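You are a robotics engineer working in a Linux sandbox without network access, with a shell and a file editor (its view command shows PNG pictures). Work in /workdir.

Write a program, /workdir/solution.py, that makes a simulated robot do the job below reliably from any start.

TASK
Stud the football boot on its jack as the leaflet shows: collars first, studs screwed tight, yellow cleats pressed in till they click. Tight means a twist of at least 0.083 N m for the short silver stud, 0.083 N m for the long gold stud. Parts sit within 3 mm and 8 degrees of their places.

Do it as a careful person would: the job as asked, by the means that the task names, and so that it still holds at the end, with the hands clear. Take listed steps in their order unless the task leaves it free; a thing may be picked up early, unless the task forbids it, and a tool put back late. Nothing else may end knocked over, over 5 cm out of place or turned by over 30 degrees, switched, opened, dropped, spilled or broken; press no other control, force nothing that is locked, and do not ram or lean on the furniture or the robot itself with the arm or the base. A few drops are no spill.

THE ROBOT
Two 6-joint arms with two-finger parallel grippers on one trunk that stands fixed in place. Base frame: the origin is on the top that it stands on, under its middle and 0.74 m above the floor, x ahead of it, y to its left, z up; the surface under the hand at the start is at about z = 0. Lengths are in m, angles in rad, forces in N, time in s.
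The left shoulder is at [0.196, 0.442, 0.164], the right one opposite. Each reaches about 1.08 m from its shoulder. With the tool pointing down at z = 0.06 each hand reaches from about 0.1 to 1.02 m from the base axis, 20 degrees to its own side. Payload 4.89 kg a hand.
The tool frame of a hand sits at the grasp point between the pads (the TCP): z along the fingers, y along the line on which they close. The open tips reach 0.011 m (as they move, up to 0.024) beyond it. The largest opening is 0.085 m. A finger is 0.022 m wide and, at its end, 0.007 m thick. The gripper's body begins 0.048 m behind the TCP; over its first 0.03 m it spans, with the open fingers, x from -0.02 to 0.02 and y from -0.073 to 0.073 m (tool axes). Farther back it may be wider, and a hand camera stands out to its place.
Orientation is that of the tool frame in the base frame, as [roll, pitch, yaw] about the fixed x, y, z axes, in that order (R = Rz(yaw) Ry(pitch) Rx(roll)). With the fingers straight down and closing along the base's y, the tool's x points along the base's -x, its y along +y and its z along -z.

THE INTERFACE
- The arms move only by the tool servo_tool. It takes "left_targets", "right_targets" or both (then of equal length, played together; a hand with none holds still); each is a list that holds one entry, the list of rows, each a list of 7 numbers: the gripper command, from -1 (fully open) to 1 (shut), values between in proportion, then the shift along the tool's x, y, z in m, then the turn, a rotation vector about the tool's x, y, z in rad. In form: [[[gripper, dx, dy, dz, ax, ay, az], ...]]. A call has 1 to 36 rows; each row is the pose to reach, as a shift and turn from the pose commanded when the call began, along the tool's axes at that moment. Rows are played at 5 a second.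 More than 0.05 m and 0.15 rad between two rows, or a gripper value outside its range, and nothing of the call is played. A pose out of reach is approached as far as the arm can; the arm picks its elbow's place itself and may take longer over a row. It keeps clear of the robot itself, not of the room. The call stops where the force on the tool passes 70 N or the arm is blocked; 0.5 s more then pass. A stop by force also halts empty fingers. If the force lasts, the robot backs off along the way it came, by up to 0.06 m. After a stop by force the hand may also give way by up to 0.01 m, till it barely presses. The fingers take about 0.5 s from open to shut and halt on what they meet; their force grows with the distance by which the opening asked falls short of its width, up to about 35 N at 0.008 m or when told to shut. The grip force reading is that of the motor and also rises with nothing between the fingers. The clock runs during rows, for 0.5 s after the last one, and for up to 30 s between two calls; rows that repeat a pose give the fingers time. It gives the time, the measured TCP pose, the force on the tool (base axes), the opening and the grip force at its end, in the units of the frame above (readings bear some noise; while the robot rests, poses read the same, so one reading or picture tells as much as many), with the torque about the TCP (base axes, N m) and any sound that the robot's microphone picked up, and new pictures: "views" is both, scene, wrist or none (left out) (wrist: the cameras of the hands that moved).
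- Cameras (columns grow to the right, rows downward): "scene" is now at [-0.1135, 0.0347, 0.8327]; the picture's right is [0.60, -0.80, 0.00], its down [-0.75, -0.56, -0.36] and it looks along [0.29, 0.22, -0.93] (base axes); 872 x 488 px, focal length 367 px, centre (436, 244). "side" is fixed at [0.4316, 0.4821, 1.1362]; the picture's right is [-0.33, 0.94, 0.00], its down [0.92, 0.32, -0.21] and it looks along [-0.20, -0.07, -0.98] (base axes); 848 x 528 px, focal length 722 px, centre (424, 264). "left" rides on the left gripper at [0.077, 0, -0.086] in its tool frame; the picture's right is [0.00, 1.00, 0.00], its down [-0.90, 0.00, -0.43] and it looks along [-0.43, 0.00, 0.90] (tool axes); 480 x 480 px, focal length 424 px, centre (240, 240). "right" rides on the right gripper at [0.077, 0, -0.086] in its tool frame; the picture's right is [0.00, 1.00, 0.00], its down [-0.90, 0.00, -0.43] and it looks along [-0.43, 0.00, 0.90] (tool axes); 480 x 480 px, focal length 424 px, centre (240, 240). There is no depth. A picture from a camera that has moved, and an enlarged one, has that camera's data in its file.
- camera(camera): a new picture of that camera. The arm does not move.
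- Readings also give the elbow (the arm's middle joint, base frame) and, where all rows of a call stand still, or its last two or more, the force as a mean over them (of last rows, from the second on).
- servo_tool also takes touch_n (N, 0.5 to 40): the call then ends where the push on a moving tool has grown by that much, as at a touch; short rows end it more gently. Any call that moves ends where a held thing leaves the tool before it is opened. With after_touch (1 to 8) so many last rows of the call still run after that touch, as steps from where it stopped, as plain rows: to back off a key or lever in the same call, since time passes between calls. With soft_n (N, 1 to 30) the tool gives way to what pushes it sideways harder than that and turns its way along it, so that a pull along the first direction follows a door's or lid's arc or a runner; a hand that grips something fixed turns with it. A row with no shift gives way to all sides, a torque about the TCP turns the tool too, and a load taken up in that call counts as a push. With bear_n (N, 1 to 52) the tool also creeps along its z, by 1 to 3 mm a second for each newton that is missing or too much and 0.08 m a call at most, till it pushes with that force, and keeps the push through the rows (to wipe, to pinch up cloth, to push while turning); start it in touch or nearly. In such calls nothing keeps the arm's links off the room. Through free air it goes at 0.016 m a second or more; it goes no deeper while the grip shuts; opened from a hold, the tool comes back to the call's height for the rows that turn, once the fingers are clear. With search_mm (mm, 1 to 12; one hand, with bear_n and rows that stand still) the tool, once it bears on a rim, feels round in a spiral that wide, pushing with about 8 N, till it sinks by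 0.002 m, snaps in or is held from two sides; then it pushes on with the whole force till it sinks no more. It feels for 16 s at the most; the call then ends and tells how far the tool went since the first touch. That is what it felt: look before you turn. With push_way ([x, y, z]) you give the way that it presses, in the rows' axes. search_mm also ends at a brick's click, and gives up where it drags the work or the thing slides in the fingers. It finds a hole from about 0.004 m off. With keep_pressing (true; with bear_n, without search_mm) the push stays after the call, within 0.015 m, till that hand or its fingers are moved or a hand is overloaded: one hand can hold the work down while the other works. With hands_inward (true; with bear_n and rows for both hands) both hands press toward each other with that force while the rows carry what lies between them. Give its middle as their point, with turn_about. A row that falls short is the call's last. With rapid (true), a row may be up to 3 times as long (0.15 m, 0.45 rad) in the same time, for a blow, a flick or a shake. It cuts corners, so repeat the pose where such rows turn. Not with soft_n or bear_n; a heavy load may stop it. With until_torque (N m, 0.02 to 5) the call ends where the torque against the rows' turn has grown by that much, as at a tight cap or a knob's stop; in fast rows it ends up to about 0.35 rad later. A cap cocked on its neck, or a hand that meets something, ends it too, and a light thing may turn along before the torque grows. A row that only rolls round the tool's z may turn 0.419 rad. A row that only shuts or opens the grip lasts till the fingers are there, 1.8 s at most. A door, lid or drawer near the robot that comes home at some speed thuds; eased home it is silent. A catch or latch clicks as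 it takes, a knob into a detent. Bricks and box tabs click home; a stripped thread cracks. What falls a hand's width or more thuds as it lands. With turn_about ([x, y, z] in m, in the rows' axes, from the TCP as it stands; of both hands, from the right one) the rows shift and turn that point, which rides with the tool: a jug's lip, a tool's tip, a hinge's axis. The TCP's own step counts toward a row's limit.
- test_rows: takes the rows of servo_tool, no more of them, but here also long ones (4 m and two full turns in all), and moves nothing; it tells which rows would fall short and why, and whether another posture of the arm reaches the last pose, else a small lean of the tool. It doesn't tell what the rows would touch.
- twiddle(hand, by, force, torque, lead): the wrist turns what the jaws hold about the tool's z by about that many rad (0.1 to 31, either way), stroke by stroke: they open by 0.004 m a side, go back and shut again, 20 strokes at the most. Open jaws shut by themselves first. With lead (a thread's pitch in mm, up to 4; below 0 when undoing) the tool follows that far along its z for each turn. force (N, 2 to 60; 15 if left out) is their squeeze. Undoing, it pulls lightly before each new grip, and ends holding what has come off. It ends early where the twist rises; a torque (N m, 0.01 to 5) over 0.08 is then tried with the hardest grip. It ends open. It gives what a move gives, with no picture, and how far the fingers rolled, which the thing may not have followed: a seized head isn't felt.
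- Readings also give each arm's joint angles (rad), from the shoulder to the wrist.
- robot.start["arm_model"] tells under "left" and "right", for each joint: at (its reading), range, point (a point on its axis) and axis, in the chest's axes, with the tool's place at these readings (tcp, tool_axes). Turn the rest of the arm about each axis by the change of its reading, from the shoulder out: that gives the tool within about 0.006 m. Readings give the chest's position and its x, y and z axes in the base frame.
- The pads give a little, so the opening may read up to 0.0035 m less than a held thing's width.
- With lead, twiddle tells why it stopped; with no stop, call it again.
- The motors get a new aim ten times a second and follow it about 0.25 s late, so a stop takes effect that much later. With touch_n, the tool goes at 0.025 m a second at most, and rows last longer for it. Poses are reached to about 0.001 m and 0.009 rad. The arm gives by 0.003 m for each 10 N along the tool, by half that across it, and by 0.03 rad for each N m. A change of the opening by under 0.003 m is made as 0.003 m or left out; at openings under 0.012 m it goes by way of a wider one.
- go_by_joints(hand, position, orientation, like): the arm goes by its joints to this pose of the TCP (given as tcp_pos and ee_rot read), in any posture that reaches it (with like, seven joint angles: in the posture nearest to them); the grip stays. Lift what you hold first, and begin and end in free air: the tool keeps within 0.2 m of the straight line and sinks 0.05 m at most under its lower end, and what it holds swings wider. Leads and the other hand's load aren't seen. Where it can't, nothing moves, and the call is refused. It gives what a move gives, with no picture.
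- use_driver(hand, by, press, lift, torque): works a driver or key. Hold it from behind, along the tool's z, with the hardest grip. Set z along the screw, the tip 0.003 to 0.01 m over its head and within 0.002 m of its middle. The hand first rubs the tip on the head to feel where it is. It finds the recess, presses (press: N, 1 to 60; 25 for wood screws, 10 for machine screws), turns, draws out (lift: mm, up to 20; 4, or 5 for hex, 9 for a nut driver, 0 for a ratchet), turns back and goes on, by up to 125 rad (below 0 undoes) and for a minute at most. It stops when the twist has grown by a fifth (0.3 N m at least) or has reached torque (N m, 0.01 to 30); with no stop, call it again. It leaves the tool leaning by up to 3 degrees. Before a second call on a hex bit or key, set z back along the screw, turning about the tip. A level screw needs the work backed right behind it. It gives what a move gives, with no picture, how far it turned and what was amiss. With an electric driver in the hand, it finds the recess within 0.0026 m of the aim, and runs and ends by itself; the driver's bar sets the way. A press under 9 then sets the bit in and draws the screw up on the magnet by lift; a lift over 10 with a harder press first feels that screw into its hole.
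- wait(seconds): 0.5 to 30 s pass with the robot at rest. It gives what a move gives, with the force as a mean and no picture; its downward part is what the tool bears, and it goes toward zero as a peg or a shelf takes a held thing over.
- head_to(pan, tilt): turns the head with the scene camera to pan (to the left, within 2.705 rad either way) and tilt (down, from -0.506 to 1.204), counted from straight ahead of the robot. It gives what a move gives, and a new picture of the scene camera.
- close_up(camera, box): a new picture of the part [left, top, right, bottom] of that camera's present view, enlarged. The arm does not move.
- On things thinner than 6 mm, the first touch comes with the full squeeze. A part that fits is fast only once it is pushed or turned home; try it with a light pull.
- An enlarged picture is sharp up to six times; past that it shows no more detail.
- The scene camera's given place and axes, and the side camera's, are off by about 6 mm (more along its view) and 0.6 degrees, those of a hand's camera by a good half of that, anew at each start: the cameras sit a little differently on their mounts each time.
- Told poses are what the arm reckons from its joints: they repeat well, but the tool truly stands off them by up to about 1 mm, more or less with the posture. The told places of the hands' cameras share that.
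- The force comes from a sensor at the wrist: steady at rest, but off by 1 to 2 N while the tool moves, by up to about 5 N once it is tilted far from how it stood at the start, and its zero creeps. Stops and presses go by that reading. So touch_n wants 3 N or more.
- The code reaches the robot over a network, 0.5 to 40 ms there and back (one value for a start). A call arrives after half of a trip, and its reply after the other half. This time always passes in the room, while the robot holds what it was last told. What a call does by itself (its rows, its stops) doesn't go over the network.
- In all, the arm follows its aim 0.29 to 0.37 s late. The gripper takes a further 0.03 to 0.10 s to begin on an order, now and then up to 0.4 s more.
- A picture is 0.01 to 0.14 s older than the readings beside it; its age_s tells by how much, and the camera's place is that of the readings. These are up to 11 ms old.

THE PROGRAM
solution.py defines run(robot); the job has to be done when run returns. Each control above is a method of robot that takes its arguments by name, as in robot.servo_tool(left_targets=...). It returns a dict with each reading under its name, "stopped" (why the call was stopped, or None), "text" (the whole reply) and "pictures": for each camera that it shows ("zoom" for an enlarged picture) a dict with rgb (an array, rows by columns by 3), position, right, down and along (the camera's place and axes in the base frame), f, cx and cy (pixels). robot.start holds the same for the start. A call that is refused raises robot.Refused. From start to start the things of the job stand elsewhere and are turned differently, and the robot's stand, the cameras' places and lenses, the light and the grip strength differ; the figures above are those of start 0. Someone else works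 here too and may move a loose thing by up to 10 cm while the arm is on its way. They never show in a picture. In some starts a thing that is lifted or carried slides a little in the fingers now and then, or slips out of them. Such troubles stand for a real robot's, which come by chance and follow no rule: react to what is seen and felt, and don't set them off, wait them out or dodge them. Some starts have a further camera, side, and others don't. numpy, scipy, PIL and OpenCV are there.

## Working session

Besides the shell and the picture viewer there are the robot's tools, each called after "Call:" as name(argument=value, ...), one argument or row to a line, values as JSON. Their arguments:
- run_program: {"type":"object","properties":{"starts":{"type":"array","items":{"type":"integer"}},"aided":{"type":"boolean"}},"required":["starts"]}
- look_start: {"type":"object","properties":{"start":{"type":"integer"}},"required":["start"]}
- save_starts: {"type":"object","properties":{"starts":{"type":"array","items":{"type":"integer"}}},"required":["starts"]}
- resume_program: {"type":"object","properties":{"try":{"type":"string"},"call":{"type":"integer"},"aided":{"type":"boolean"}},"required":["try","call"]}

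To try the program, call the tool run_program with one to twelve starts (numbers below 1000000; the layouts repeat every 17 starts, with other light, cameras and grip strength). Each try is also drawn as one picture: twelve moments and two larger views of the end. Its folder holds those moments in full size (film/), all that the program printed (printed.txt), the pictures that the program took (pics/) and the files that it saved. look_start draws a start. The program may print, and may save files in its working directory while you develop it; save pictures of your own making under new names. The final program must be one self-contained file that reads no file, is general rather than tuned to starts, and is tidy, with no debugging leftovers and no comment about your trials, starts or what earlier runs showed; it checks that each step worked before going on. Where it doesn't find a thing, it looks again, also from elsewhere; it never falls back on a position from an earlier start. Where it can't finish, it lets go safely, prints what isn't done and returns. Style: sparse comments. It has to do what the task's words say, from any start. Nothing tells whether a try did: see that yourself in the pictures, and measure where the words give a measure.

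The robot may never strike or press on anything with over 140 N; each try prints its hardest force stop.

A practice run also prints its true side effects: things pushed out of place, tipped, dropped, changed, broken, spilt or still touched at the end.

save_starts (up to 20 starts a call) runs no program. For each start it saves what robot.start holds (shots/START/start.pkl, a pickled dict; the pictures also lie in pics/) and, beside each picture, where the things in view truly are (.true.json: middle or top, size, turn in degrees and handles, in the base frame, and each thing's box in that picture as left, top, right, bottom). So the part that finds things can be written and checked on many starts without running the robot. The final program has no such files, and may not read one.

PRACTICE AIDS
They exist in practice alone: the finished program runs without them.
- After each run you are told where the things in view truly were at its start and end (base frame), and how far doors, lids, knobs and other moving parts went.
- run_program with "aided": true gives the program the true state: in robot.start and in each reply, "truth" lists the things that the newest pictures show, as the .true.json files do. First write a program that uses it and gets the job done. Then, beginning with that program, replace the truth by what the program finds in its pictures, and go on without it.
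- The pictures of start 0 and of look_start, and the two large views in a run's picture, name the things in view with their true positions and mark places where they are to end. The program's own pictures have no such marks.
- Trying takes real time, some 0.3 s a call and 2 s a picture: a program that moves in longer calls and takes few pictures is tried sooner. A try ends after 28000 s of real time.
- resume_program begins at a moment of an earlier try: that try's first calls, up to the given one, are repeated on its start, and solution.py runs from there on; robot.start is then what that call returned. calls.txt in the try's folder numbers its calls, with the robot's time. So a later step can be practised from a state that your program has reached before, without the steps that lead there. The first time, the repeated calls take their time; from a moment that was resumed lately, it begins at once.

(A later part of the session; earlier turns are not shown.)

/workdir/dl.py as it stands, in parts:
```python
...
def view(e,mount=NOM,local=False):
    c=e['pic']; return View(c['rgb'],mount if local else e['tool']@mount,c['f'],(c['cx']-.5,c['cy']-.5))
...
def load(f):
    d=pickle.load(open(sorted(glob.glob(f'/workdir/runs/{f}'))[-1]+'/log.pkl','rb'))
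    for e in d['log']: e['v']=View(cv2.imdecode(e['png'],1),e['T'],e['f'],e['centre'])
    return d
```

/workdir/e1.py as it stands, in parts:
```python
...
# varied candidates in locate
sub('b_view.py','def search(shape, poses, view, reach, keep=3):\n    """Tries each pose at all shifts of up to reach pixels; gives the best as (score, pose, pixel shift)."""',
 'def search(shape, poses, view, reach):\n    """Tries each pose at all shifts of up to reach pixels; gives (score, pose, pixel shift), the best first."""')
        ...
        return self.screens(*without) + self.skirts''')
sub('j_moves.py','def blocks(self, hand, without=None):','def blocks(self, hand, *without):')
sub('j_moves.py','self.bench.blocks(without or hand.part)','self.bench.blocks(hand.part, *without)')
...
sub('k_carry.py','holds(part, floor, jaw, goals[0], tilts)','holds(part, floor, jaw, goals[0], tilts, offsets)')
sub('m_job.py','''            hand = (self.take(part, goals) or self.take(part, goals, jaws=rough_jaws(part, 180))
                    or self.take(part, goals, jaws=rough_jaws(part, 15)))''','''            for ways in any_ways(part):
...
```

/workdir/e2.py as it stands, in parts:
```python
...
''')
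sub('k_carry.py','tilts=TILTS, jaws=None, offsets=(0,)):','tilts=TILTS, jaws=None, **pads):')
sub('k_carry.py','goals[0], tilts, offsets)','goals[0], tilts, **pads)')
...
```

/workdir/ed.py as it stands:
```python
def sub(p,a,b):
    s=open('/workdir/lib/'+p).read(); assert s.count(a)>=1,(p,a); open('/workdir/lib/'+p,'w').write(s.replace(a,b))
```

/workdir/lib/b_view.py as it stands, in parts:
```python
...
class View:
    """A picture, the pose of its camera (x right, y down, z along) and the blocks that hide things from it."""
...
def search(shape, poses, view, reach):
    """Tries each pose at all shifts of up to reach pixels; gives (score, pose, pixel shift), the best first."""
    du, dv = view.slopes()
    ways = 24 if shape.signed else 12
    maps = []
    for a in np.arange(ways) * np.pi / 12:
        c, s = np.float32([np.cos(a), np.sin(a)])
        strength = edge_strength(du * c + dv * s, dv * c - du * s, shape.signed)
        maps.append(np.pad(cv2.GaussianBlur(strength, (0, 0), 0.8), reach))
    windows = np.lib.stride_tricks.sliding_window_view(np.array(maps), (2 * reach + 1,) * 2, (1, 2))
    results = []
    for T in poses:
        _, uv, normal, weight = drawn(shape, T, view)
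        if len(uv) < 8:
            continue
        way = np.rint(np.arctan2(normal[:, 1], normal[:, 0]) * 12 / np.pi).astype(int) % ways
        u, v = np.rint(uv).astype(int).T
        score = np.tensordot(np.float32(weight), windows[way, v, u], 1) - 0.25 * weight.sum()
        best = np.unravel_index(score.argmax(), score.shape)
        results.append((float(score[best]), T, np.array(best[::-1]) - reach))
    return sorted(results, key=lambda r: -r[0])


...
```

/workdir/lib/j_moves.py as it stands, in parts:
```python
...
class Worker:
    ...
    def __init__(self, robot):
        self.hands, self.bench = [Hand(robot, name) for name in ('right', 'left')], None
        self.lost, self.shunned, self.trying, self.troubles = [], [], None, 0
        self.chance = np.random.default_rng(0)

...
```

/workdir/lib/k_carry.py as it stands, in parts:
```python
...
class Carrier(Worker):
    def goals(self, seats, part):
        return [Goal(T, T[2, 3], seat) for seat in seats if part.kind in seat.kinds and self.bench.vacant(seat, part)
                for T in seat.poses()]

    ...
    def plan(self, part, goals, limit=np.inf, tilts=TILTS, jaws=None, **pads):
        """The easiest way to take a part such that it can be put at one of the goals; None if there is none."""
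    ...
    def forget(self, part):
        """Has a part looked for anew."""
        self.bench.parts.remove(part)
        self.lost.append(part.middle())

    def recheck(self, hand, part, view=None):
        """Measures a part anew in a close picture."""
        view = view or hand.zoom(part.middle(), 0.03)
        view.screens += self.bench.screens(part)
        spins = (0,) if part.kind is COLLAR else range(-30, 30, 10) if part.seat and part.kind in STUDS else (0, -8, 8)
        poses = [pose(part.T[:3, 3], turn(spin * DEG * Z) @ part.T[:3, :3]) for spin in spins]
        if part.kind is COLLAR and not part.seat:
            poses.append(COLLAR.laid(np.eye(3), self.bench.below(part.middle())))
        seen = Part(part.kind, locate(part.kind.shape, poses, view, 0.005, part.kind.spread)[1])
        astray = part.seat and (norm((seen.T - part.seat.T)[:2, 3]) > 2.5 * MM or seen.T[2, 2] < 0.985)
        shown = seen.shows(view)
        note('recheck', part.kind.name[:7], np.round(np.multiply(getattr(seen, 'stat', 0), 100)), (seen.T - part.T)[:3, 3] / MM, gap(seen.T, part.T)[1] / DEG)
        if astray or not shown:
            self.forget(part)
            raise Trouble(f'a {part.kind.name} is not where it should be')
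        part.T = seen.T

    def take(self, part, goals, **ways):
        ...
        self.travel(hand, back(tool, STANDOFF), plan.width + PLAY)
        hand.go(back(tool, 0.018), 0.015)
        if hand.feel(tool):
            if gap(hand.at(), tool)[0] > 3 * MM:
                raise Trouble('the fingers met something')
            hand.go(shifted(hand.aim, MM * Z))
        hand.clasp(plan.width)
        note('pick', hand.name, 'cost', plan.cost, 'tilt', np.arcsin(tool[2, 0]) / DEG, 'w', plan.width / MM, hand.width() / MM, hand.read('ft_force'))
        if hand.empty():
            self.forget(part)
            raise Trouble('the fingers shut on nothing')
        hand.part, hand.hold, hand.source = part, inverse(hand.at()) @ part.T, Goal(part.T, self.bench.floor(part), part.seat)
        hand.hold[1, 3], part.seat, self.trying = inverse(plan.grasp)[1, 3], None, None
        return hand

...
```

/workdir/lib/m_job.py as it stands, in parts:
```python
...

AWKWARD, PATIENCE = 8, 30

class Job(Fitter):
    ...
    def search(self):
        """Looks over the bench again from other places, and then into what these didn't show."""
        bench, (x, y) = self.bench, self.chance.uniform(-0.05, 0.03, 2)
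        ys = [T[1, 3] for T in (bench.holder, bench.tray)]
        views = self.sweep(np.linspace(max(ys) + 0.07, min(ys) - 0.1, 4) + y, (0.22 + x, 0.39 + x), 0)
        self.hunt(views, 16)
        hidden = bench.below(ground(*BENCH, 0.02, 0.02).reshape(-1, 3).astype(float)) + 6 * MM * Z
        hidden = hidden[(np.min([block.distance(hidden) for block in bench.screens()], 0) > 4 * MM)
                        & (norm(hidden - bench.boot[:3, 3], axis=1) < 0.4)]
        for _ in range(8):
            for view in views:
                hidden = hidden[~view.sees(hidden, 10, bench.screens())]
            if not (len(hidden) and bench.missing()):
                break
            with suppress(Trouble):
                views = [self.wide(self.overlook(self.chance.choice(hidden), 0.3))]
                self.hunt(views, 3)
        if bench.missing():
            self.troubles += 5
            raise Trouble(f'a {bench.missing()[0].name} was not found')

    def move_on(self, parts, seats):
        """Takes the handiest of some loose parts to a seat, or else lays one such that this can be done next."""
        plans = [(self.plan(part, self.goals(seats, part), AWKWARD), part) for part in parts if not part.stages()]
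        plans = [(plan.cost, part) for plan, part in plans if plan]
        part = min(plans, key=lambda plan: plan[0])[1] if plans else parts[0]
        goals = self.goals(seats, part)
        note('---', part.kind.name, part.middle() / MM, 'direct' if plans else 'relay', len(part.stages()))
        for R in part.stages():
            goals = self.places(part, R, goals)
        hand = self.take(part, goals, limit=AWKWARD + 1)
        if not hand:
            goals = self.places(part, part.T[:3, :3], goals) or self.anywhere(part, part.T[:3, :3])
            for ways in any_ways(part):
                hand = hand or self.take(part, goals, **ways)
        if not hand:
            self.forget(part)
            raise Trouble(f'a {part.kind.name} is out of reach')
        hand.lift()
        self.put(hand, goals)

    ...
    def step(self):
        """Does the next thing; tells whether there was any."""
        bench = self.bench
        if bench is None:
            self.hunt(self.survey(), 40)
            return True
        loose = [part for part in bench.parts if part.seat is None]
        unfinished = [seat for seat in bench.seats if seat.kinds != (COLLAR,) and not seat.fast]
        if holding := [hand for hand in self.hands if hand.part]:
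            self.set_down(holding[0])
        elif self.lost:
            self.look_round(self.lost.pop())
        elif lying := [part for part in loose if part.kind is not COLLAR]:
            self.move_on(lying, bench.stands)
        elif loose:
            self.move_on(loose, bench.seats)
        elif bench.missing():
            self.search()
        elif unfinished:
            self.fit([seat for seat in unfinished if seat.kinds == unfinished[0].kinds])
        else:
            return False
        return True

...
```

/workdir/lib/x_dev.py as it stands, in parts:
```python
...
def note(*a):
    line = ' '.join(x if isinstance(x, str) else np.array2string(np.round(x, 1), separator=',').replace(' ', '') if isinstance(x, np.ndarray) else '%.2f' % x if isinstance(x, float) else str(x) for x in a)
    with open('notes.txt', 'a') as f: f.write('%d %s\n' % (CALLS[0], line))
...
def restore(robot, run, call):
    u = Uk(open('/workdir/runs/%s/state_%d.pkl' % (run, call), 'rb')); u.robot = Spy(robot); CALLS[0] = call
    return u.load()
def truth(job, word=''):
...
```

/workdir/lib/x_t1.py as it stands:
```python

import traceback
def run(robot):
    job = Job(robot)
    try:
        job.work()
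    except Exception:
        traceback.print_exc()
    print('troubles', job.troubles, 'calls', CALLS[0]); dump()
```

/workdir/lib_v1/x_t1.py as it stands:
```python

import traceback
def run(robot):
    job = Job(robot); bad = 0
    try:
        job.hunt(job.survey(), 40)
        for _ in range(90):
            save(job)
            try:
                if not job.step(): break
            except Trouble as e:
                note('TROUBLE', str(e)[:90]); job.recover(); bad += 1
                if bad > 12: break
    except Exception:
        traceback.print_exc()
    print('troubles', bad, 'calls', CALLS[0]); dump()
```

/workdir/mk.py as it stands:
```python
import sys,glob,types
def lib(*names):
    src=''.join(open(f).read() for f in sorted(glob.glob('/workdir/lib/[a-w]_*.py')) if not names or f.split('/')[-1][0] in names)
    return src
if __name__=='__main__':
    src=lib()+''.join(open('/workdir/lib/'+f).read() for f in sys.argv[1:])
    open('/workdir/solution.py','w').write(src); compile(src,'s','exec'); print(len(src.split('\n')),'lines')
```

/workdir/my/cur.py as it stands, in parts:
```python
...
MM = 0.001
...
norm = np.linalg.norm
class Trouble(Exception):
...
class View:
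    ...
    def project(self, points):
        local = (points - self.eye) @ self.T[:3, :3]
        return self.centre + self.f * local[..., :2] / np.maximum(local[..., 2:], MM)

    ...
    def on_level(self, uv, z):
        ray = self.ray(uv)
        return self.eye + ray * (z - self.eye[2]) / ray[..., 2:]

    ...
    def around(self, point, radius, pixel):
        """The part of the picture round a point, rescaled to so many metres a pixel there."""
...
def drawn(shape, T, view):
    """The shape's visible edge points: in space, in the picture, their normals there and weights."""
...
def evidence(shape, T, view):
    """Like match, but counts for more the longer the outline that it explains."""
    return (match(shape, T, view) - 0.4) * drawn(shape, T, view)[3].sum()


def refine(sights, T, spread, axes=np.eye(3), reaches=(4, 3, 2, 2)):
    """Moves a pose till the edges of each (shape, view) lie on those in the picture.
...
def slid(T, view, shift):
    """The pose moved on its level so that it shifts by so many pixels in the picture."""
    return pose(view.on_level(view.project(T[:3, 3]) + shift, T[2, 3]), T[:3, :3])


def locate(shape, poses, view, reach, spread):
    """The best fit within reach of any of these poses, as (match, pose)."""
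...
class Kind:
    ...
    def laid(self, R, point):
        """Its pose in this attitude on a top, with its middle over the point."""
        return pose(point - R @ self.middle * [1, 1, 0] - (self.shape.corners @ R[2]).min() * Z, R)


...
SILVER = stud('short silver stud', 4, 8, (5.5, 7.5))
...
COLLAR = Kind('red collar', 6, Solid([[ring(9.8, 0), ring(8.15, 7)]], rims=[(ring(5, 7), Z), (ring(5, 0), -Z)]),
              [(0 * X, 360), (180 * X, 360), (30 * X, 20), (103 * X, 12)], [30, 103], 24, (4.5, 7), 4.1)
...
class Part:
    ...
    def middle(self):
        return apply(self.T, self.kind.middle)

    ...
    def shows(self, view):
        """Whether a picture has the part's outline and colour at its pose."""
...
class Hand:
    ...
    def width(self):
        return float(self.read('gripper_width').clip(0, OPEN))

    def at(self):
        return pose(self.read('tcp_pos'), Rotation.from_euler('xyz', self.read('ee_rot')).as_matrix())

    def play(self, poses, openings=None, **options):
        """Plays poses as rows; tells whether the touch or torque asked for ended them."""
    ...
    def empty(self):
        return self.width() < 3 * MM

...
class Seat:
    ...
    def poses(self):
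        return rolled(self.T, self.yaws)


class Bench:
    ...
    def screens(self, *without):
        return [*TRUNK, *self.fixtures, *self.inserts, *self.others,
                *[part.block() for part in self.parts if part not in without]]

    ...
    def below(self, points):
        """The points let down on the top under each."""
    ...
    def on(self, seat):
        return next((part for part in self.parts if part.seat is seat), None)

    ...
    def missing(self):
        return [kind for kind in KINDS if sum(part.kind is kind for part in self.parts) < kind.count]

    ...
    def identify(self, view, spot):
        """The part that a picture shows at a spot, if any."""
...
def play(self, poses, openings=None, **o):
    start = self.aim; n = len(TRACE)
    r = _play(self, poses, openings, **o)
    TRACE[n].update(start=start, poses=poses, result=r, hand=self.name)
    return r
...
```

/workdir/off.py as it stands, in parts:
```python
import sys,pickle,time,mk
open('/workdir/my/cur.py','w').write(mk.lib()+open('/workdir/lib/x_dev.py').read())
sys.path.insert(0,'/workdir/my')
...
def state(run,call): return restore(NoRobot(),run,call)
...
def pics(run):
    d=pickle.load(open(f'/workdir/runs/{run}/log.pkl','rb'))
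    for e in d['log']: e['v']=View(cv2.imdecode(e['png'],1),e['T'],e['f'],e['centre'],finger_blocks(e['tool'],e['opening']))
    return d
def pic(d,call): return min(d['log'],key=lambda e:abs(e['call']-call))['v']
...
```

```bash
cd /workdir && cat > e3.py <<'E'
from ed import sub
sub('k_carry.py','''        if part.kind is COLLAR and not part.seat:
            poses.append(COLLAR.laid(np.eye(3), self.bench.below(part.middle())))
        seen = Part(part.kind, locate(part.kind.shape, poses, view, 0.005, part.kind.spread)[1])
        astray = part.seat and (norm((seen.T - part.seat.T)[:2, 3]) > 2.5 * MM or seen.T[2, 2] < 0.985)
        shown = seen.shows(view)
''','''        if abs(part.T[2, 2]) > 0.8 and not part.seat:
            poses += [part.kind.laid(R, self.bench.below(part.middle())) for R in part.kind.rests if abs(R[2, 2]) > 0.99]
        seen = Part(part.kind, locate(part.kind.shape, poses, view, 0.005, part.kind.spread)[1])
        shown = seen.shows(view)
        if part.seat and part.seat.below:
            levels = part.seat.T[2, 3] + np.arange(7)[:, None] * MM
            points = view.on_level(view.project(seen.T[:3, 3]), levels)
            seen.T[:3, 3] = min(points, key=lambda point: norm(point[:2] - part.seat.T[:2, 3]))
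        astray = part.seat and (norm((seen.T - part.seat.T)[:2, 3]) > 2.5 * MM or seen.T[2, 2] < 0.985)
''')
sub('k_carry.py','''        if hand.empty():
            self.forget(part)
            raise Trouble('the fingers shut on nothing')''','''        if hand.empty() or goals[0].seat and abs(hand.width() - plan.width) > 4.5 * MM:
            self.forget(part)
            raise Trouble(f'the fingers missed a {part.kind.name}')''')
sub('j_moves.py','''        self.lost, self.shunned, self.trying, self.troubles = [], [], None, 0
''','''        self.lost, self.stuck, self.shunned, self.trying = [], [], [], None
        self.troubles = self.vain_searches = 0
''')
sub('m_job.py','''        if bench.missing():
            self.troubles += 5
            raise Trouble(f'a {bench.missing()[0].name} was not found')
''','''        self.vain_searches += bool(bench.missing())
        note('searched', len(bench.missing()))
''')
sub('m_job.py','''        if not hand:
            self.forget(part)
''','''        if not hand:
            self.stuck.append(part.middle())
            self.forget(part)
''')
sub('m_job.py','''        loose = [part for part in bench.parts if part.seat is None]
        unfinished = [seat for seat in bench.seats if seat.kinds != (COLLAR,) and not seat.fast]
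''','''        loose = [part for part in bench.parts
                 if part.seat is None and sum(norm(point - part.middle()) < 0.01 for point in self.stuck) < 3]
        at_hand = {part.kind for part in bench.parts if part.seat and not part.seat.fast} - {COLLAR}
        unfinished = [seat for seat in bench.seats
                      if seat.kinds[0] in at_hand and not seat.fast and (not seat.below or bench.on(seat.below))]
''')
sub('m_job.py','elif bench.missing():\n            self.search()','elif bench.missing() and self.vain_searches < 5:\n            self.search()')
sub('m_job.py','AWKWARD, PATIENCE = 8, 30','AWKWARD, PATIENCE = 8, 40')
sub('x_dev.py','''    return u.load()''','''    job = u.load(); job.__dict__.setdefault('stuck', []); job.__dict__.setdefault('vain_searches', 0)
    return job''')
E
python3 e3.py; cat > r2.py <<'E'
from off import *
cur.note=lambda *a:print('   ',*[np.round(x,1) if not isinstance(x,str) else x for x in a])
def rc(run,st,c,near):
    job=state(run,st); part=min(job.bench.parts,key=lambda p:norm(p.middle()-np.array(near)*MM)); print(run,c,part.T[2,2].round(2))
    try: job.recheck(job.hands[0],part,pic(D[run],c)); print('    ok',part.T[:3,3]/MM,part.T[2,2].round(2))
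    except Trouble as t: print('   ',t)
D={r:pics(r) for r in ('024_start25','024_start24','024_start29')}
rc('024_start25',313,317,(466,-42,27)); rc('024_start25',319,321,(466,-42,27)); rc('024_start25',1292,1295,(369,-109,27)); rc('024_start25',1439,1442,(369,-109,27))
rc('024_start24',1133,1135,(337,84,127))
for run,st,c,sp in (('024_start25',317,319,(.466,-.042,.022)),('024_start25',1295,1297,(.369,-.109,.022)),('024_start25',1295,1295,(.369,-.109,.022)),('024_start24',1135,1137,(.337,.084,.124)),('024_start29',524,545,(.2814,-.0025,.006)),('024_start29',524,626,(.2825,-.0025,.006))):
    job=state(run,st); v=pic(D[run],c); v.screens=v.screens[:4]+job.bench.screens(); p=job.bench.identify(v,np.array(sp)); print(run,c,p and (p.kind.name,p.T[:3,3].round(4),p.T[2,2].round(2),bool(p.seat)))
E
python3 r2.py
```

```text
024_start25 317 -1.0
    recheck short s [69. 20. -4.  4. 95.] [-0.1 -0.5 -0. ] 59.5
    ok [465.9429 -42.156   27.4   ] -1.0
024_start25 321 1.0
    recheck short s [ 71.  29.  -4.  -0. 100.] [0.1 0.3 0.8] 180.0
    ok [466.1872 -41.6288  27.4   ] -1.0
024_start25 1295 -1.0
    recheck short s [ 70.  22.  -9.  -1. 100.] [-0.  -0.5 -0. ] 119.3
    ok [ 369.0228 -109.4274   27.4   ] -1.0
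024_start25 1442 1.0
    recheck short s [ 68.  28.  -4.  -0. 100.] [0.2 0.  0.8] 180.0
    ok [ 369.8739 -108.3778   27.4   ] -1.0
024_start24 1135 1.0
    recheck long go [ 84.  28.  14.  63. 100.] [-0.5  0.2  6.5] 6.9
    ok [336.6165  84.0145 131.    ] 1.0
024_start25 319 ('short silver stud', array([ 0.466 , -0.042 ,  0.0266]), np.float64(1.0), False)
024_start25 1297 ('short silver stud', array([ 0.3692, -0.1092,  0.0266]), np.float64(1.0), False)
024_start25 1295 ('short silver stud', array([ 0.369 , -0.1094,  0.0274]), np.float64(-1.0), False)
024_start24 1137 ('long gold stud', array([0.3373, 0.0838, 0.128 ]), np.float64(1.0), True)
024_start29 545 None
024_start29 626 None
```

```bash
cd /workdir && cat > r2.py <<'E'
from off import *
run='024_start29'; d=pics(run); job=state(run,524); b=job.bench; spot=np.array((.2814,-.0025,.006))
view=pic(d,545); view.screens+=b.screens(); kind=SILVER
poses=[kind.laid(R,b.below(spot)) for R in kind.rests]
near=view.around(poses[0][:3,3],.035,.3*MM)
for s,T,sh in search(kind.shape,poses,near,36)[:12]:
    P=slid(T,near,sh); F=refine([(kind.shape,near)],P,kind.spread,reaches=(3,2,6,4,3,2))
    print(round(s,1),T[:3,2].round(2),(P[:3,3]/MM).round(1),len(drawn(kind.shape,T,near)[0]),len(drawn(kind.shape,P,near)[0]),round(evidence(kind.shape,F,near),1))
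E
python3 r2.py
```

```text
54.7 [0.34 0.94 0.  ] [279.2  -5.3   6.5] 230 236 45.1
46.0 [0. 0. 1.] [282.   -3.1  10.6] 162 162 32.1
45.6 [0. 0. 1.] [281.7  -2.5  10.6] 162 162 32.1
45.4 [0. 0. 1.] [281.7  -3.1  10.6] 162 162 32.9
44.5 [0. 0. 1.] [278.4  -2.   10.6] 162 162 29.7
43.7 [0. 0. 1.] [282.   -2.5  10.6] 162 162 31.4
43.5 [0. 0. 1.] [281.7  -3.1  10.6] 162 162 32.6
42.2 [-0.28 -0.96  0.  ] [281.7   2.4   6.5] 147 265 64.2
41.9 [0.21 0.98 0.  ] [279.6  -5.6   6.5] 229 209 45.0
38.7 [-0.87  0.5   0.  ] [283.9  -3.3   6.5] 235 228 16.0
37.3 [-0.93  0.37  0.  ] [284.2  -3.2   6.5] 233 234 12.2
36.2 [0.47 0.88 0.  ] [278.8  -5.3   6.5] 231 237 45.1
```

```bash
cd /workdir && python3 - <<'E'
from ed import sub
sub('b_view.py','''    results = []
    for T in poses:
        _, uv, normal, weight = drawn(shape, T, view)''','''    results, unscreened = [], View(view.rgb, view.T, view.f, view.centre)
    for T in poses:
        _, uv, normal, weight = drawn(shape, T, unscreened)''')
E
python3 r2.py | head -3; cat id6.py
```

```text
65.9 [-0.28 -0.96  0.  ] [281.7   2.4   6.5] 147 265 64.2
58.0 [-0.41 -0.91  0.  ] [282.1   2.1   6.5] 152 263 64.2
51.4 [0.34 0.94 0.  ] [279.2  -5.3   6.5] 230 236 45.1
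from off import *
import dl, glob
from multiprocessing import Pool
NAME={'short silver stud':SILVER,'long gold stud':GOLD,'yellow cleat':CLEAT,'red stud collar':COLLAR}
def blk(dct):
    b=Block.__new__(Block); b.__dict__.update(dct); return b
def work(run):
    c0=sorted(int(f.split('_')[-1][:-4]) for f in glob.glob(f'runs/{run}/state_*.pkl'))[1]
    b=state(run,c0).bench; d=dl.load(run); out=[]; b.parts=[]; b.skirts=[]
    fixed=[*TRUNK,*b.fixtures,*b.inserts,*[k for k in b.others if k.high[2]>.06]]
    for e in d['log']:
        if e['box'] is None or not e['screens'] or len(e['screens'])<20: continue
        v=View(e['v'].rgb,e['T'],e['f'],e['centre'],finger_blocks(e['tool'],e['opening'])+fixed)
        uv=np.array(v.rgb.shape[1::-1])/2
        spot=v.on_level(uv,.124)
        if b.below(spot)[2]<.1:
            spot=v.on_level(uv,.006); lv=b.below(spot+.015*Z)[2]; spot=v.on_level(uv,lv+.006)
        if v.depth(spot)<.185: continue
        tr=[x for x in e['truth'] or [] if x['name'] in NAME and norm(np.array(x['centre'])-spot)<.016]
        p=b.identify(v,spot)
        if p: p.shows(v)
        good=(not tr and not p) or (tr and p and any(p.kind is NAME[t['name']] and norm(p.middle()-t['centre'])<.0045 for t in tr))
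        out.append((run,e['call'],bool(good),tr and (tr[0]['name'][:7],tr[0]['tilt'],tr[0]['centre']),p and (p.kind.name[:7],round(np.arccos(p.T[2,2])/DEG),bool(p.seat),*p.stat),(spot/MM).round()))
    return out
if __name__=='__main__':
    R=sum(Pool(2).map(work,sys.argv[1:]),[]); pickle.dump(R,open('my/id6.pkl','wb'))
    f=lambda s:s and (*s[:3],*[round(float(x),2) for x in s[3:]])
    for r in R:
        if not r[2] or r[4] and r[4][0]!='red col' and r[4][1]!=90 and not r[4][2]: print(r[:4],f(r[4]),r[5])
    print(len(R),sum(r[2] for r in R))
    for k in ('short s','long go','yellow ','red col'):
        a=np.array([r[4][3:] for r in R if r[2] and r[4] and r[4][0]==k]); print(k,len(a),'min',a.min(0).round(2),'q10',np.quantile(a,.1,axis=0).round(2),'max',a.max(0).round(2))
```

```bash
cd /workdir && cat > lib/x_drop.py <<'E'

_move = Hand.move
DICE = [None]
def move(self, poses):
    if DICE[0] is None: DICE[0] = np.random.default_rng(int(abs(self.robot.start['right_tcp_pos'][0]) * 1e4) + int(self.robot.start['pictures']['scene']['rgb'][100, 100].sum()))
    if self.part and len(poses) >= 5 and DICE[0].random() < 0.3:
        k = DICE[0].integers(2, len(poses)); self.play(poses[:k])
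        note('DROP', self.part.kind.name, self.at()[:3, 3] / MM)
        part, self.part = self.part, None
        self.play([poses[k]] * 4, [self.width() + 0.008] * 2 + [0] * 2); self.part = part
        raise Trouble('dropped on purpose')
    return _move(self, poses)
Hand.move = move
PATIENCE = 70
E
time timeout 570 python3 id6.py 024_start25 024_start29 024_start23 024_start32 2>&1 | cut -c1-200 | tail -24
```

```text
Traceback (most recent call last):
  File "/workdir/id6.py", line 23, in work
    out.append((run,e['call'],bool(good),tr and (tr[0]['name'][:7],tr[0]['tilt'],tr[0]['centre']),p and (p.kind.name[:7],round(np.arccos(p.T[2,2])/DEG),bool(p.seat),*p.stat),(spot/MM).round()))
                                                                                                                         ~~~~~^^^^^^^^^^^^^^^^^^^^^^^^^
ValueError: cannot convert float NaN to integer
"""

The above exception was the direct cause of the following exception:

Traceback (most recent call last):
  File "/workdir/id6.py", line 26, in <module>
    R=sum(Pool(2).map(work,sys.argv[1:]),[]); pickle.dump(R,open('my/id6.pkl','wb'))
          ~~~~~~~~~~~^^^^^^^^^^^^^^^^^^^
ValueError: cannot convert float NaN to integer
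real	6m56.522s
user	13m36.294s
sys	0m4.794s
```

```bash
cd /workdir && sed -i 's/np.arccos(p.T\[2,2\])/np.arccos(np.clip(p.T[2,2],-1,1))/' id6.py && (nohup python3 id6.py 024_start25 024_start29 024_start23 024_start32 > my/id6.txt 2>&1 &) ; sleep 3; python3 mk.py x_dev.py x_drop.py x_t1.py
```

```text
1971 lines
```

Call:
run_program(
  starts=[34,35,36,38,39,48],
  aided=true,
)

```text
start 34: the program ran to its end; ended at 2789 s after 1633 calls; force stops 0; side effects: none; picture: runs/026_start34/film.png
truly, at the start (base frame, m): red stud collar middle [0.286, 0.404, 0.016], turned -81.0 degrees; red stud collar middle [0.306, 0.453, 0.012], turned -93.0 degrees; red stud collar middle [0.285, 0.49, 0.02], turned -90.0 degrees; red stud collar middle [0.345, 0.39, 0.02], turned -90.0 degrees; red stud collar middle [0.345, 0.44, 0.02], turned -90.0 degrees; red stud collar middle [0.345, 0.49, 0.02], turned -90.0 degrees; short silver stud middle [0.235, 0.091, 0.006], turned 105.0 degrees; short silver stud middle [0.136, -0.002, 0.006], turned -148.0 degrees; short silver stud middle [0.468, -0.047, 0.006], turned 132.0 degrees; short silver stud middle [0.461, 0.07, 0.006], turned -128.0 degrees; long gold stud middle [0.184, -0.067, 0.006], turned 13.0 degrees; long gold stud middle [0.269, 0.183, 0.006], turned -58.0 degrees; yellow cleat middle [0.304, 0.138, 0.004], turned -119.0 degrees; yellow cleat middle [0.418, 0.098, 0.004], turned -178.0 degrees; leaflet middle [0.589, 0.199, 0.133], turned -90.0 degrees
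truly, at the end (base frame, m): red stud collar middle [0.329, 0.174, 0.122], turned -94.0 degrees; red stud collar middle [0.336, 0.124, 0.122], turned 167.0 degrees; red stud collar middle [0.379, 0.124, 0.122], turned -177.0 degrees; red stud collar middle [0.338, 0.284, 0.122], turned -115.0 degrees; red stud collar middle [0.381, 0.174, 0.122], turned 172.0 degrees; red stud collar middle [0.372, 0.284, 0.122], turned 80.0 degrees; short silver stud middle [0.336, 0.124, 0.125], turned 171.0 degrees; short silver stud middle [0.381, 0.174, 0.125], turned 171.0 degrees; short silver stud middle [0.379, 0.124, 0.125], turned 169.0 degrees; short silver stud middle [0.329, 0.174, 0.125], turned 172.0 degrees; long gold stud middle [0.338, 0.284, 0.128], turned 142.0 degrees; long gold stud middle [0.372, 0.284, 0.128], turned 136.0 degrees; yellow cleat middle [0.365, 0.14, 0.01], turned 2.0 degrees; yellow cleat middle [0.404, -0.015, 0.019], turned -91.0 degrees; leaflet middle [0.589, 0.199, 0.133], turned -90.0 degrees
Traceback (most recent call last):
  File "solution.py", line 1967, in run
    job.work()
    ~~~~~~~~^^
  File "solution.py", line 1881, in work
    if self.troubles >= PATIENCE or not self.step():
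                                        ~~~~~~~~~^^
  File "solution.py", line 1838, in step
    self.fit([seat for seat in unfinished if seat.kinds == unfinished[0].kinds])
    ~~~~~~~~^^^^^^^^^^^^^^^^^^^^^^^^^^^^^^^^^^^^^^^^^^^^^^^^^^^^^^^^^^^^^^^^^^^^
  File "solution.py", line 1732, in fit
    for part in begun or self.bench.parts if part.kind is kind and not part.seat.fast]
                                                                       ^^^^^^^^^^^^^^
AttributeError: 'NoneType' object has no attribute 'fast'
troubles 14 calls 1633

start 35: the program ran to its end; ended at 3958 s after 2270 calls; force stops 0; side effects: none; picture: runs/026_start35/film.png
truly, at the start (base frame, m): red stud collar middle [0.335, 0.44, 0.02], turned -90.0 degrees; red stud collar middle [0.344, 0.475, 0.012], turned -87.0 degrees; red stud collar middle [0.335, 0.54, 0.02], turned -90.0 degrees; red stud collar middle [0.395, 0.44, 0.02], turned -90.0 degrees; red stud collar middle [0.395, 0.49, 0.02], turned -90.0 degrees; red stud collar middle [0.378, 0.538, 0.012], turned -100.0 degrees; short silver stud middle [0.249, 0.316, 0.006], turned 136.0 degrees; short silver stud middle [0.197, 0.023, 0.006], turned 56.0 degrees; short silver stud middle [0.456, -0.128, 0.006], turned -2.0 degrees; short silver stud middle [0.16, -0.037, 0.006], turned -94.0 degrees; long gold stud middle [0.272, 0.266, 0.006], turned 172.0 degrees; long gold stud middle [0.209, 0.162, 0.006], turned 48.0 degrees; yellow cleat middle [0.498, 0.207, 0.004], turned -109.0 degrees; yellow cleat middle [0.376, 0.135, 0.004], turned 146.0 degrees; leaflet middle [0.635, 0.234, 0.133], turned -90.0 degrees
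truly, at the end (base frame, m): red stud collar middle [0.429, 0.174, 0.122], turned 8.0 degrees; red stud collar middle [0.431, 0.224, 0.122], turned -97.0 degrees; red stud collar middle [0.386, 0.174, 0.122], turned 112.0 degrees; red stud collar middle [0.389, 0.334, 0.122], turned -147.0 degrees; red stud collar middle [0.422, 0.334, 0.122], turned -162.0 degrees; red stud collar middle [0.379, 0.224, 0.122], turned -32.0 degrees; short silver stud middle [0.429, 0.174, 0.125], turned 100.0 degrees; short silver stud middle [0.386, 0.174, 0.125], turned -116.0 degrees; short silver stud middle [0.431, 0.224, 0.125], turned -143.0 degrees; short silver stud middle [0.379, 0.224, 0.125], turned 92.0 degrees; long gold stud middle [0.422, 0.334, 0.128], turned 20.0 degrees; long gold stud middle [0.388, 0.334, 0.128], turned 47.0 degrees; yellow cleat middle [0.409, 0.144, 0.121], turned 90.0 degrees; yellow cleat middle [0.406, 0.199, 0.121], turned 90.0 degrees
solution.py:1385: RuntimeWarning: invalid value encountered in arccos
  note('found', part.kind.name[:7], part.middle() / MM, 'lean', np.arccos(part.T[2, 2]) / DEG, bool(part.seat))
The boot is studded.
troubles 35 calls 2270

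start 36: the program ran to its end; ended at 3325 s after 1835 calls; force stops 0; side effects: none; picture: runs/026_start36/film.png
truly, at the start (base frame, m): red stud collar middle [0.285, 0.44, 0.02], turned -90.0 degrees; red stud collar middle [0.298, 0.496, 0.016], turned -93.0 degrees; red stud collar middle [0.304, 0.542, 0.012], turned -92.0 degrees; red stud collar middle [0.345, 0.44, 0.02], turned -90.0 degrees; red stud collar middle [0.346, 0.489, 0.02], turned -83.0 degrees; red stud collar middle [0.342, 0.525, 0.016], turned -95.0 degrees; short silver stud middle [0.2, 0.079, 0.006], turned 95.0 degrees; short silver stud middle [0.206, 0.228, 0.006], turned -37.0 degrees; short silver stud middle [0.088, 0.008, 0.006], turned 117.0 degrees; short silver stud middle [0.22, 0.015, 0.006], turned 134.0 degrees; long gold stud middle [0.326, 0.132, 0.006], turned 68.0 degrees; long gold stud middle [0.399, -0.113, 0.006], turned -61.0 degrees; yellow cleat middle [0.464, -0.086, 0.004], turned -174.0 degrees; yellow cleat middle [0.415, 0.178, 0.004], turned 32.0 degrees; leaflet middle [0.591, 0.242, 0.133], turned -89.0 degrees
truly, at the end (base frame, m): red stud collar middle [0.329, 0.224, 0.122], turned -26.0 degrees; red stud collar middle [0.372, 0.334, 0.122], turned -136.0 degrees; red stud collar middle [0.381, 0.224, 0.122], turned -13.0 degrees; red stud collar middle [0.379, 0.174, 0.122], turned 149.0 degrees; red stud collar middle [0.338, 0.334, 0.121], turned -52.0 degrees; red stud collar middle [0.336, 0.174, 0.122], turned -99.0 degrees; short silver stud middle [0.381, 0.224, 0.125], turned -91.0 degrees; short silver stud middle [0.329, 0.224, 0.125], turned 60.0 degrees; short silver stud middle [0.481, 0.155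, 0.006], turned -74.0 degrees; short silver stud middle [0.336, 0.174, 0.125], turned 20.0 degrees; long gold stud middle [0.372, 0.334, 0.128], turned -59.0 degrees; long gold stud middle [0.338, 0.334, 0.128], turned 130.0 degrees; yellow cleat middle [0.356, 0.199, 0.121], turned 90.0 degrees; yellow cleat middle [0.359, 0.144, 0.121], turned -90.0 degrees
Not done: 1 of 4 short silver studs
troubles 20 calls 1835

start 38: the program ran to its end; ended at 1847 s after 861 calls; force stops 0; side effects: none; picture: runs/026_start38/film.png
truly, at the start (base frame, m): red stud collar middle [0.335, 0.24, 0.02], turned -90.0 degrees; red stud collar middle [0.336, 0.289, 0.02], turned -86.0 degrees; red stud collar middle [0.351, 0.34, 0.015], turned -85.0 degrees; red stud collar middle [0.373, 0.247, 0.012], turned -107.0 degrees; red stud collar middle [0.395, 0.29, 0.02], turned -90.0 degrees; red stud collar middle [0.395, 0.34, 0.02], turned -90.0 degrees; short silver stud middle [0.256, -0.211, 0.006], turned 65.0 degrees; short silver stud middle [0.243, 0.053, 0.006], turned -64.0 degrees; short silver stud middle [0.308, -0.043, 0.006], turned -49.0 degrees; short silver stud middle [0.551, -0.177, 0.006], turned -169.0 degrees; long gold stud middle [0.19, 0.082, 0.006], turned 112.0 degrees; long gold stud middle [0.53, -0.227, 0.006], turned -8.0 degrees; yellow cleat middle [0.584, -0.267, 0.004], turned -77.0 degrees; leaflet middle [0.619, 0.067, 0.133], turned -91.0 degrees; small brush wheel middle [0.395, -0.405, 0.017], turned -90.0 degrees; rubber drum middle [0.465, -0.53, 0.03], turned -90.0 degrees
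truly, at the end (base frame, m): red stud collar middle [0.335, 0.24, 0.02], turned -90.0 degrees; red stud collar middle [0.336, 0.289, 0.02], turned -86.0 degrees; red stud collar middle [0.351, 0.34, 0.015], turned -85.0 degrees; red stud collar middle [0.373, 0.247, 0.012], turned -107.0 degrees; red stud collar middle [0.395, 0.29, 0.02], turned -90.0 degrees; red stud collar middle [0.395, 0.34, 0.02], turned -90.0 degrees; short silver stud middle [0.395, -0.241, 0.016], turned -136.0 degrees; short silver stud middle [0.336, -0.14, 0.016], turned -46.0 degrees; short silver stud middle [0.395, -0.14, 0.016], turned -74.0 degrees; short silver stud middle [0.334, 0.154, 0.006], turned -89.0 degrees; long gold stud middle [0.334, -0.191, 0.019], turned -58.0 degrees; long gold stud middle [0.335, -0.241, 0.019], turned -75.0 degrees; yellow cleat middle [0.455, -0.165, 0.019], turned 89.0 degrees; yellow cleat middle [0.417, -0.039, 0.004], turned -112.0 degrees
Not done: 6 of 6 red collars, 4 of 4 short silver studs, 2 of 2 long gold studs, 2 of 2 yellow cleats
troubles 70 calls 861

start 39: the program ran to its end; ended at 4411 s after 2417 calls; force stops 0; side effects: none; picture: runs/026_start39/film.png
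truly, at the start (base frame, m): red stud collar middle [0.299, 0.492, 0.016], turned -88.0 degrees; red stud collar middle [0.306, 0.536, 0.012], turned -99.0 degrees; red stud collar middle [0.281, 0.576, 0.016], turned -84.0 degrees; red stud collar middle [0.345, 0.49, 0.02], turned -90.0 degrees; red stud collar middle [0.345, 0.54, 0.02], turned -90.0 degrees; red stud collar middle [0.345, 0.59, 0.02], turned -90.0 degrees; short silver stud middle [0.233, 0.265, 0.006], turned -7.0 degrees; short silver stud middle [0.464, -0.033, 0.006], turned -120.0 degrees; short silver stud middle [0.51, 0.062, 0.006], turned -178.0 degrees; short silver stud middle [0.443, 0.187, 0.006], turned -139.0 degrees; long gold stud middle [0.113, 0.045, 0.006], turned -173.0 degrees; long gold stud middle [0.409, 0.235, 0.006], turned -12.0 degrees; yellow cleat middle [0.397, 0.186, 0.004], turned 17.0 degrees; yellow cleat middle [0.455, 0.299, 0.004], turned 95.0 degrees; leaflet middle [0.593, 0.31, 0.133], turned -90.0 degrees; small brush wheel middle [0.345, -0.155, 0.017], turned -90.0 degrees
truly, at the end (base frame, m): red stud collar middle [0.379, 0.224, 0.122], turned -60.0 degrees; red stud collar middle [0.381, 0.274, 0.122], turned 93.0 degrees; red stud collar middle [0.329, 0.274, 0.122], turned -82.0 degrees; red stud collar middle [0.335, 0.224, 0.122], turned 53.0 degrees; red stud collar middle [0.371, 0.384, 0.122], turned -177.0 degrees; red stud collar middle [0.338, 0.384, 0.122], turned -97.0 degrees; short silver stud middle [0.381, 0.274, 0.125], turned 172.0 degrees; short silver stud middle [0.379, 0.224, 0.125], turned 127.0 degrees; short silver stud middle [0.329, 0.274, 0.125], turned 179.0 degrees; short silver stud middle [0.336, 0.224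, 0.125], turned -25.0 degrees; long gold stud middle [0.338, 0.384, 0.128], turned 21.0 degrees; long gold stud middle [0.372, 0.384, 0.128], turned 79.0 degrees; yellow cleat middle [0.356, 0.249, 0.121], turned 90.0 degrees; yellow cleat middle [0.359, 0.194, 0.121], turned -91.0 degrees
The boot is studded.
troubles 20 calls 2417

start 48: the program ran to its end; ended at 4153 s after 2267 calls; force stops 0; side effects: none; picture: runs/026_start48/film.png
truly, at the start (base frame, m): red stud collar middle [0.235, 0.34, 0.02], turned -90.0 degrees; red stud collar middle [0.249, 0.376, 0.012], turned -86.0 degrees; red stud collar middle [0.251, 0.42, 0.012], turned -89.0 degrees; red stud collar middle [0.295, 0.34, 0.02], turned -90.0 degrees; red stud collar middle [0.295, 0.39, 0.02], turned -90.0 degrees; red stud collar middle [0.295, 0.44, 0.02], turned -90.0 degrees; short silver stud middle [0.246, 0.04, 0.006], turned -75.0 degrees; short silver stud middle [0.086, -0.193, 0.006], turned -148.0 degrees; short silver stud middle [0.568, -0.108, 0.006], turned 180.0 degrees; short silver stud middle [0.142, 0.034, 0.006], turned -162.0 degrees; long gold stud middle [0.203, 0.169, 0.006], turned -93.0 degrees; long gold stud middle [0.351, 0.042, 0.006], turned 159.0 degrees; yellow cleat middle [0.371, 0.14, 0.004], turned -165.0 degrees; yellow cleat middle [0.407, 0.013, 0.004], turned -179.0 degrees; leaflet middle [0.543, 0.151, 0.133], turned -89.0 degrees
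truly, at the end (base frame, m): red stud collar middle [0.279, 0.124, 0.122], turned 8.0 degrees; red stud collar middle [0.331, 0.124, 0.122], turned -138.0 degrees; red stud collar middle [0.285, 0.074, 0.122], turned 163.0 degrees; red stud collar middle [0.289, 0.234, 0.122], turned -90.0 degrees; red stud collar middle [0.321, 0.234, 0.122], turned -92.0 degrees; red stud collar middle [0.435, 0.296, 0.004], turned 103.0 degrees; short silver stud middle [0.164, -0.242, 0.006], turned -17.0 degrees; short silver stud middle [0.331, 0.124, 0.125], turned -90.0 degrees; short silver stud middle [0.286, 0.074, 0.125], turned -74.0 degrees; short silver stud middle [0.223, -0.096, 0.027], turned 92.0 degrees; long gold stud middle [0.236, -0.09, 0.019], turned 111.0 degrees; long gold stud middle [0.235, -0.14, 0.019], turned -152.0 degrees; yellow cleat middle [0.355, -0.065, 0.019], turned -90.0 degrees; yellow cleat middle [0.355, -0.115, 0.019], turned 90.0 degrees
Not done: 1 of 6 red collars, 2 of 4 short silver studs, 2 of 2 long gold studs, 2 of 2 yellow cleats
troubles 70 calls 2267
```

```bash
cd /workdir && cut -c1-170 my/id6.txt | tail -22; cat > tb.py <<'E'
import sys,glob,itertools
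for pat in sys.argv[1:]:
  for run in sorted(glob.glob('/workdir/runs/'+pat)):
    L=[l.rstrip().split(' ',1) for l in open(run+'/notes.txt')]
    ev=[(c,t.replace('TROUBLE ','').replace('short silver stud','S').replace('long gold stud','G').replace('yellow cleat','C').replace('red collar','R')[:46]) for c,t in L if t.startswith(('TROUBLE','DROP','searched')) and 'on purpose' not in t]
    out=[]
    for k,g in itertools.groupby(ev,key=lambda e:e[1]):
        g=list(g); out.append('%s %s%s'%(g[0][0],k,' x%d'%len(g) if len(g)>1 else ''))
    print(run.split('/')[-1],'; '.join(out))
E
python3 tb.py '026*'
```

```text
('024_start25', 80, False, ('short s', 90, [0.209, 0.091, 0.006])) None [206.  90.   6.]
('024_start25', 244, True, ('short s', 180, [0.466, -0.041, 0.027])) ('short s', 180, False, 0.95, 0.36, -0.01, -0.01, 1.0) [466. -41.  22.]
('024_start25', 319, True, ('short s', 180, [0.466, -0.041, 0.027])) ('short s', 0, False, 0.75, 0.19, -0.05, -0.04, 1.0) [466. -42.  22.]
('024_start25', 1223, True, ('short s', 180, [0.397, -0.09, 0.027])) ('short s', 0, False, 0.74, 0.2, -0.01, -0.01, 1.0) [396. -89.  22.]
('024_start25', 1292, True, ('short s', 180, [0.369, -0.109, 0.027])) ('short s', 180, False, 0.95, 0.39, -0.01, -0.01, 1.0) [ 373. -112.   22.]
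('024_start25', 1297, True, ('short s', 180, [0.369, -0.109, 0.027])) ('short s', 0, False, 0.77, 0.2, -0.05, -0.05, 1.0) [ 369. -109.   22.]
('024_start25', 1365, True, ('short s', 180, [0.369, -0.11, 0.027])) ('short s', 180, False, 0.95, 0.4, -0.01, -0.01, 1.0) [ 372. -112.   22.]
('024_start25', 1370, True, ('short s', 180, [0.369, -0.11, 0.027])) ('short s', 0, False, 0.77, 0.18, -0.05, -0.05, 1.0) [ 369. -110.   22.]
('024_start25', 1439, True, ('short s', 180, [0.369, -0.108, 0.027])) ('short s', 0, False, 0.73, 0.17, -0.05, -0.04, 1.0) [ 371. -113.   22.]
('024_start25', 1816, False, ('red stu', 0, [0.388, 0.234, 0.122])) None [401. 234. 124.]
('024_start25', 1919, False, ('red stu', 0, [0.422, 0.234, 0.122])) None [408. 239. 124.]
('024_start29', 382, False, ('short s', 90, [0.144, 0.111, 0.006])) None [145. 111.   6.]
('024_start23', 1246, False, ('red stu', 0, [0.372, 0.284, 0.122])) None [359. 284. 124.]
('024_start32', 1055, False, ('red stu', 0, [0.422, 0.184, 0.122])) None [409. 186. 124.]
276 270
short s 58 min [ 0.57  0.17 -0.13 -0.07  0.96] q10 [ 0.61  0.2  -0.1  -0.04  1.  ] max [0.95 0.4  0.01 0.08 1.  ]
long go 11 min [ 0.85  0.29 -0.07  0.37  1.  ] q10 [0.85 0.3  0.02 0.5  1.  ] max [0.88 0.36 0.1  0.67 1.  ]
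yellow  20 min [ 0.79  0.24 -0.03  0.35  1.  ] q10 [ 0.81  0.3  -0.03  0.53  1.  ] max [0.89 0.39 0.11 0.93 1.  ]
red col 26 min [0.89 0.21 0.36 0.16 1.  ] q10 [0.91 0.22 0.43 0.22 1.  ] max [0.93 0.33 0.69 0.42 1.  ]
026_start34 105 DROP G [233.2,-59.9,71.]; 122 the fingers missed a S; 162 DROP C [332.2,32.7,64.8]; 210 stopped in row 9 (left hand): the held thing l; 251 DROP C [371.2,-108.6,71.7]; 316 DROP S [359.5,-90.4,104.6]; 408 DROP S [333.9,-111.1,61.]; 423 DROP S [358.3,-82.7,76.4]; 436 DROP S [346.8,-71.7,78.5]; 622 searched 0; 631 DROP S [370.6,-81.2,82.2]; 651 a C is out of reach x3; 1155 DROP S [344.7,9.7,82.7]
026_start35 103 DROP G [311.8,44.3,74.9]; 207 DROP C [355.6,1.2,57.]; 253 DROP S [249.8,247.8,58.2]; 287 stopped in row 3 (left hand): the arm was bloc; 314 DROP G [264.7,-102.9,86.7]; 336 DROP G [336.1,-53.9,93.8]; 346 the fingers missed a S x9; 440 a S is not where it should be; 451 DROP C [296.3,-51.9,78.4]; 474 DROP G [253.6,-103.2,82.]; 494 DROP G [362.7,-52.4,93.2]; 517 DROP C [204.,-56.6,71.5]; 575 DROP R [426.4,392.,164.5]; 597 DROP R [383.5,260.2,203.7]; 675 DROP R [440.,244.9,193.6]; 802 DROP R [275.,2.8,59.9]; 812 the fingers missed a R; 867 searched 0; 894 DROP C [335.9,-84.,66.9]; 1089 DROP S [442.4,130.4,176.1]; 1328 DROP S [398.8,130.4,207.7]; 1362 DROP S [345.7,80.2,119.7]; 1381 DROP S [216.6,145.7,81.6]; 1427 DROP S [389.2,112.2,165.4]; 1441 DROP S [381.4,61.2,101.9]; 1502 searched 0; 1511 DROP S [223.9,-75.5,88.7]; 1541 DROP S [218.,59.1,45.3]; 1574 searched 0; 1736 DROP S [391.1,120.5,176.8]; 1773 searched 0
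026_start36 162 DROP S [239.9,16.7,70.3]; 200 DROP C [410.5,-67.9,67.4]; 224 DROP G [392.4,-11.7,107.9]; 255 DROP C [331.5,-2.,88.9]; 291 DROP S [283.9,-56.8,65.1]; 329 DROP S [267.8,-50.5,78.7]; 376 a C is not where it should be; 396 DROP C [339.5,-7.5,105.]; 482 DROP C [207.2,-73.2,72.2]; 504 DROP C [143.1,-100.4,59.4]; 549 DROP R [344.4,438.6,201.1]; 780 searched 1; 874 searched 0; 883 DROP S [243.2,179.1,99.7]; 914 DROP S [303.2,-8.9,118.6]; 1146 DROP S [285.5,9.4,76.8]; 1428 DROP S [377.7,156.,197.6]; 1443 DROP S [410.3,169.3,192.1]; 1475 searched 0; 1475 a S is out of reach x3; 1487 DROP G [389.4,267.1,222.1]
026_start38 127 DROP S [381.4,-218.1,89.6]; 142 DROP S [417.,-206.8,83.9]; 158 DROP S [330.2,-129.5,102.]; 173 a S is not where it should be; 259 DROP C [442.6,-260.8,91.]; 294 DROP G [292.8,-201.8,92.9]; 317 DROP G [324.1,-190.8,85.2]; 370 DROP C [379.9,-145.7,79.1]; 400 DROP S [320.,-92.2,96.5]; 422 no steady grasp x2; 494 DROP C [340.9,-128.7,86.5]; 510 the fingers missed a S; 521 stopped in row 5 (left hand): the held thing l; 528 a S is not where it should be; 586 a C is not where it should be; 611 DROP S [502.6,-226.,77.2]; 620 a C is not where it should be; 646 DROP S [263.6,12.8,192.7]; 660 a C is not where it should be x51
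026_start39 168 DROP G [384.4,158.1,59.]; 212 the fingers missed a C; 241 DROP S [377.,77.7,91.9]; 294 DROP S [245.4,-43.9,90.5]; 383 DROP R [374.2,418.2,180.7]; 405 DROP R [369.,407.,200.8]; 429 DROP R [308.,492.,162.6]; 452 DROP R [330.8,486.6,200.4]; 540 DROP R [182.1,-13.8,86.1]; 562 DROP R [349.,142.6,162.2]; 631 no free way; 660 DROP R [420.4,85.9,92.]; 727 DROP R [182.1,51.1,80.]; 916 DROP R [200.4,-36.,199.4]; 1027 searched 1; 1037 DROP S [285.4,68.6,90.6]; 1120 searched 1; 1170 searched 0; 1179 DROP C [226.9,-55.7,72.5]; 1194 DROP C [345.1,-38.3,83.2]; 1209 DROP C [217.2,-85.1,73.2]; 2123 DROP G [381.6,292.9,211.3]; 2154 DROP G [284.7,55.2,64.]
026_start48 127 a G is not where it should be; 155 DROP S [299.7,-22.9,145.2]; 179 a S is not where it should be; 203 DROP S [334.3,-153.1,61.1]; 214 stopped in row 3 (right hand): the held thing ; 261 DROP G [291.8,-90.3,128.6]; 275 DROP G [282.,-148.,63.5]; 331 a C is not where it should be; 388 DROP S [273.1,-29.9,98.]; 441 DROP C [357.8,-86.1,101.2]; 459 DROP S [312.6,-148.1,97.6]; 475 stopped in row 12 (right hand): the held thing; 515 a C is not where it should be; 580 DROP R [331.3,254.9,198.2]; 658 DROP R [331.8,232.,226.1]; 665 a R is out of reach; 675 DROP R [250.9,192.6,170.9]; 681 a R is out of reach; 692 DROP R [172.7,173.7,200.6]; 699 a R is out of reach; 727 searched 0; 784 DROP R [351.3,-81.9,134.7]; 813 searched 0; 838 stopped in row 2 (right hand): the held thing ; 949 DROP R [355.,-178.2,86.9]; 1077 a stud does not go down tight; 1081 a S is not where it should be; 1112 DROP S [174.,41.3,63.]; 1126 DROP S [250.2,-31.6,102.8]; 1141 DROP S [216.4,-60.4,68.3]; 1278 searched 1 x5; 2086 DROP S [296.5,22.8,209.4]; 2106 a G is not where it should be x41
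```

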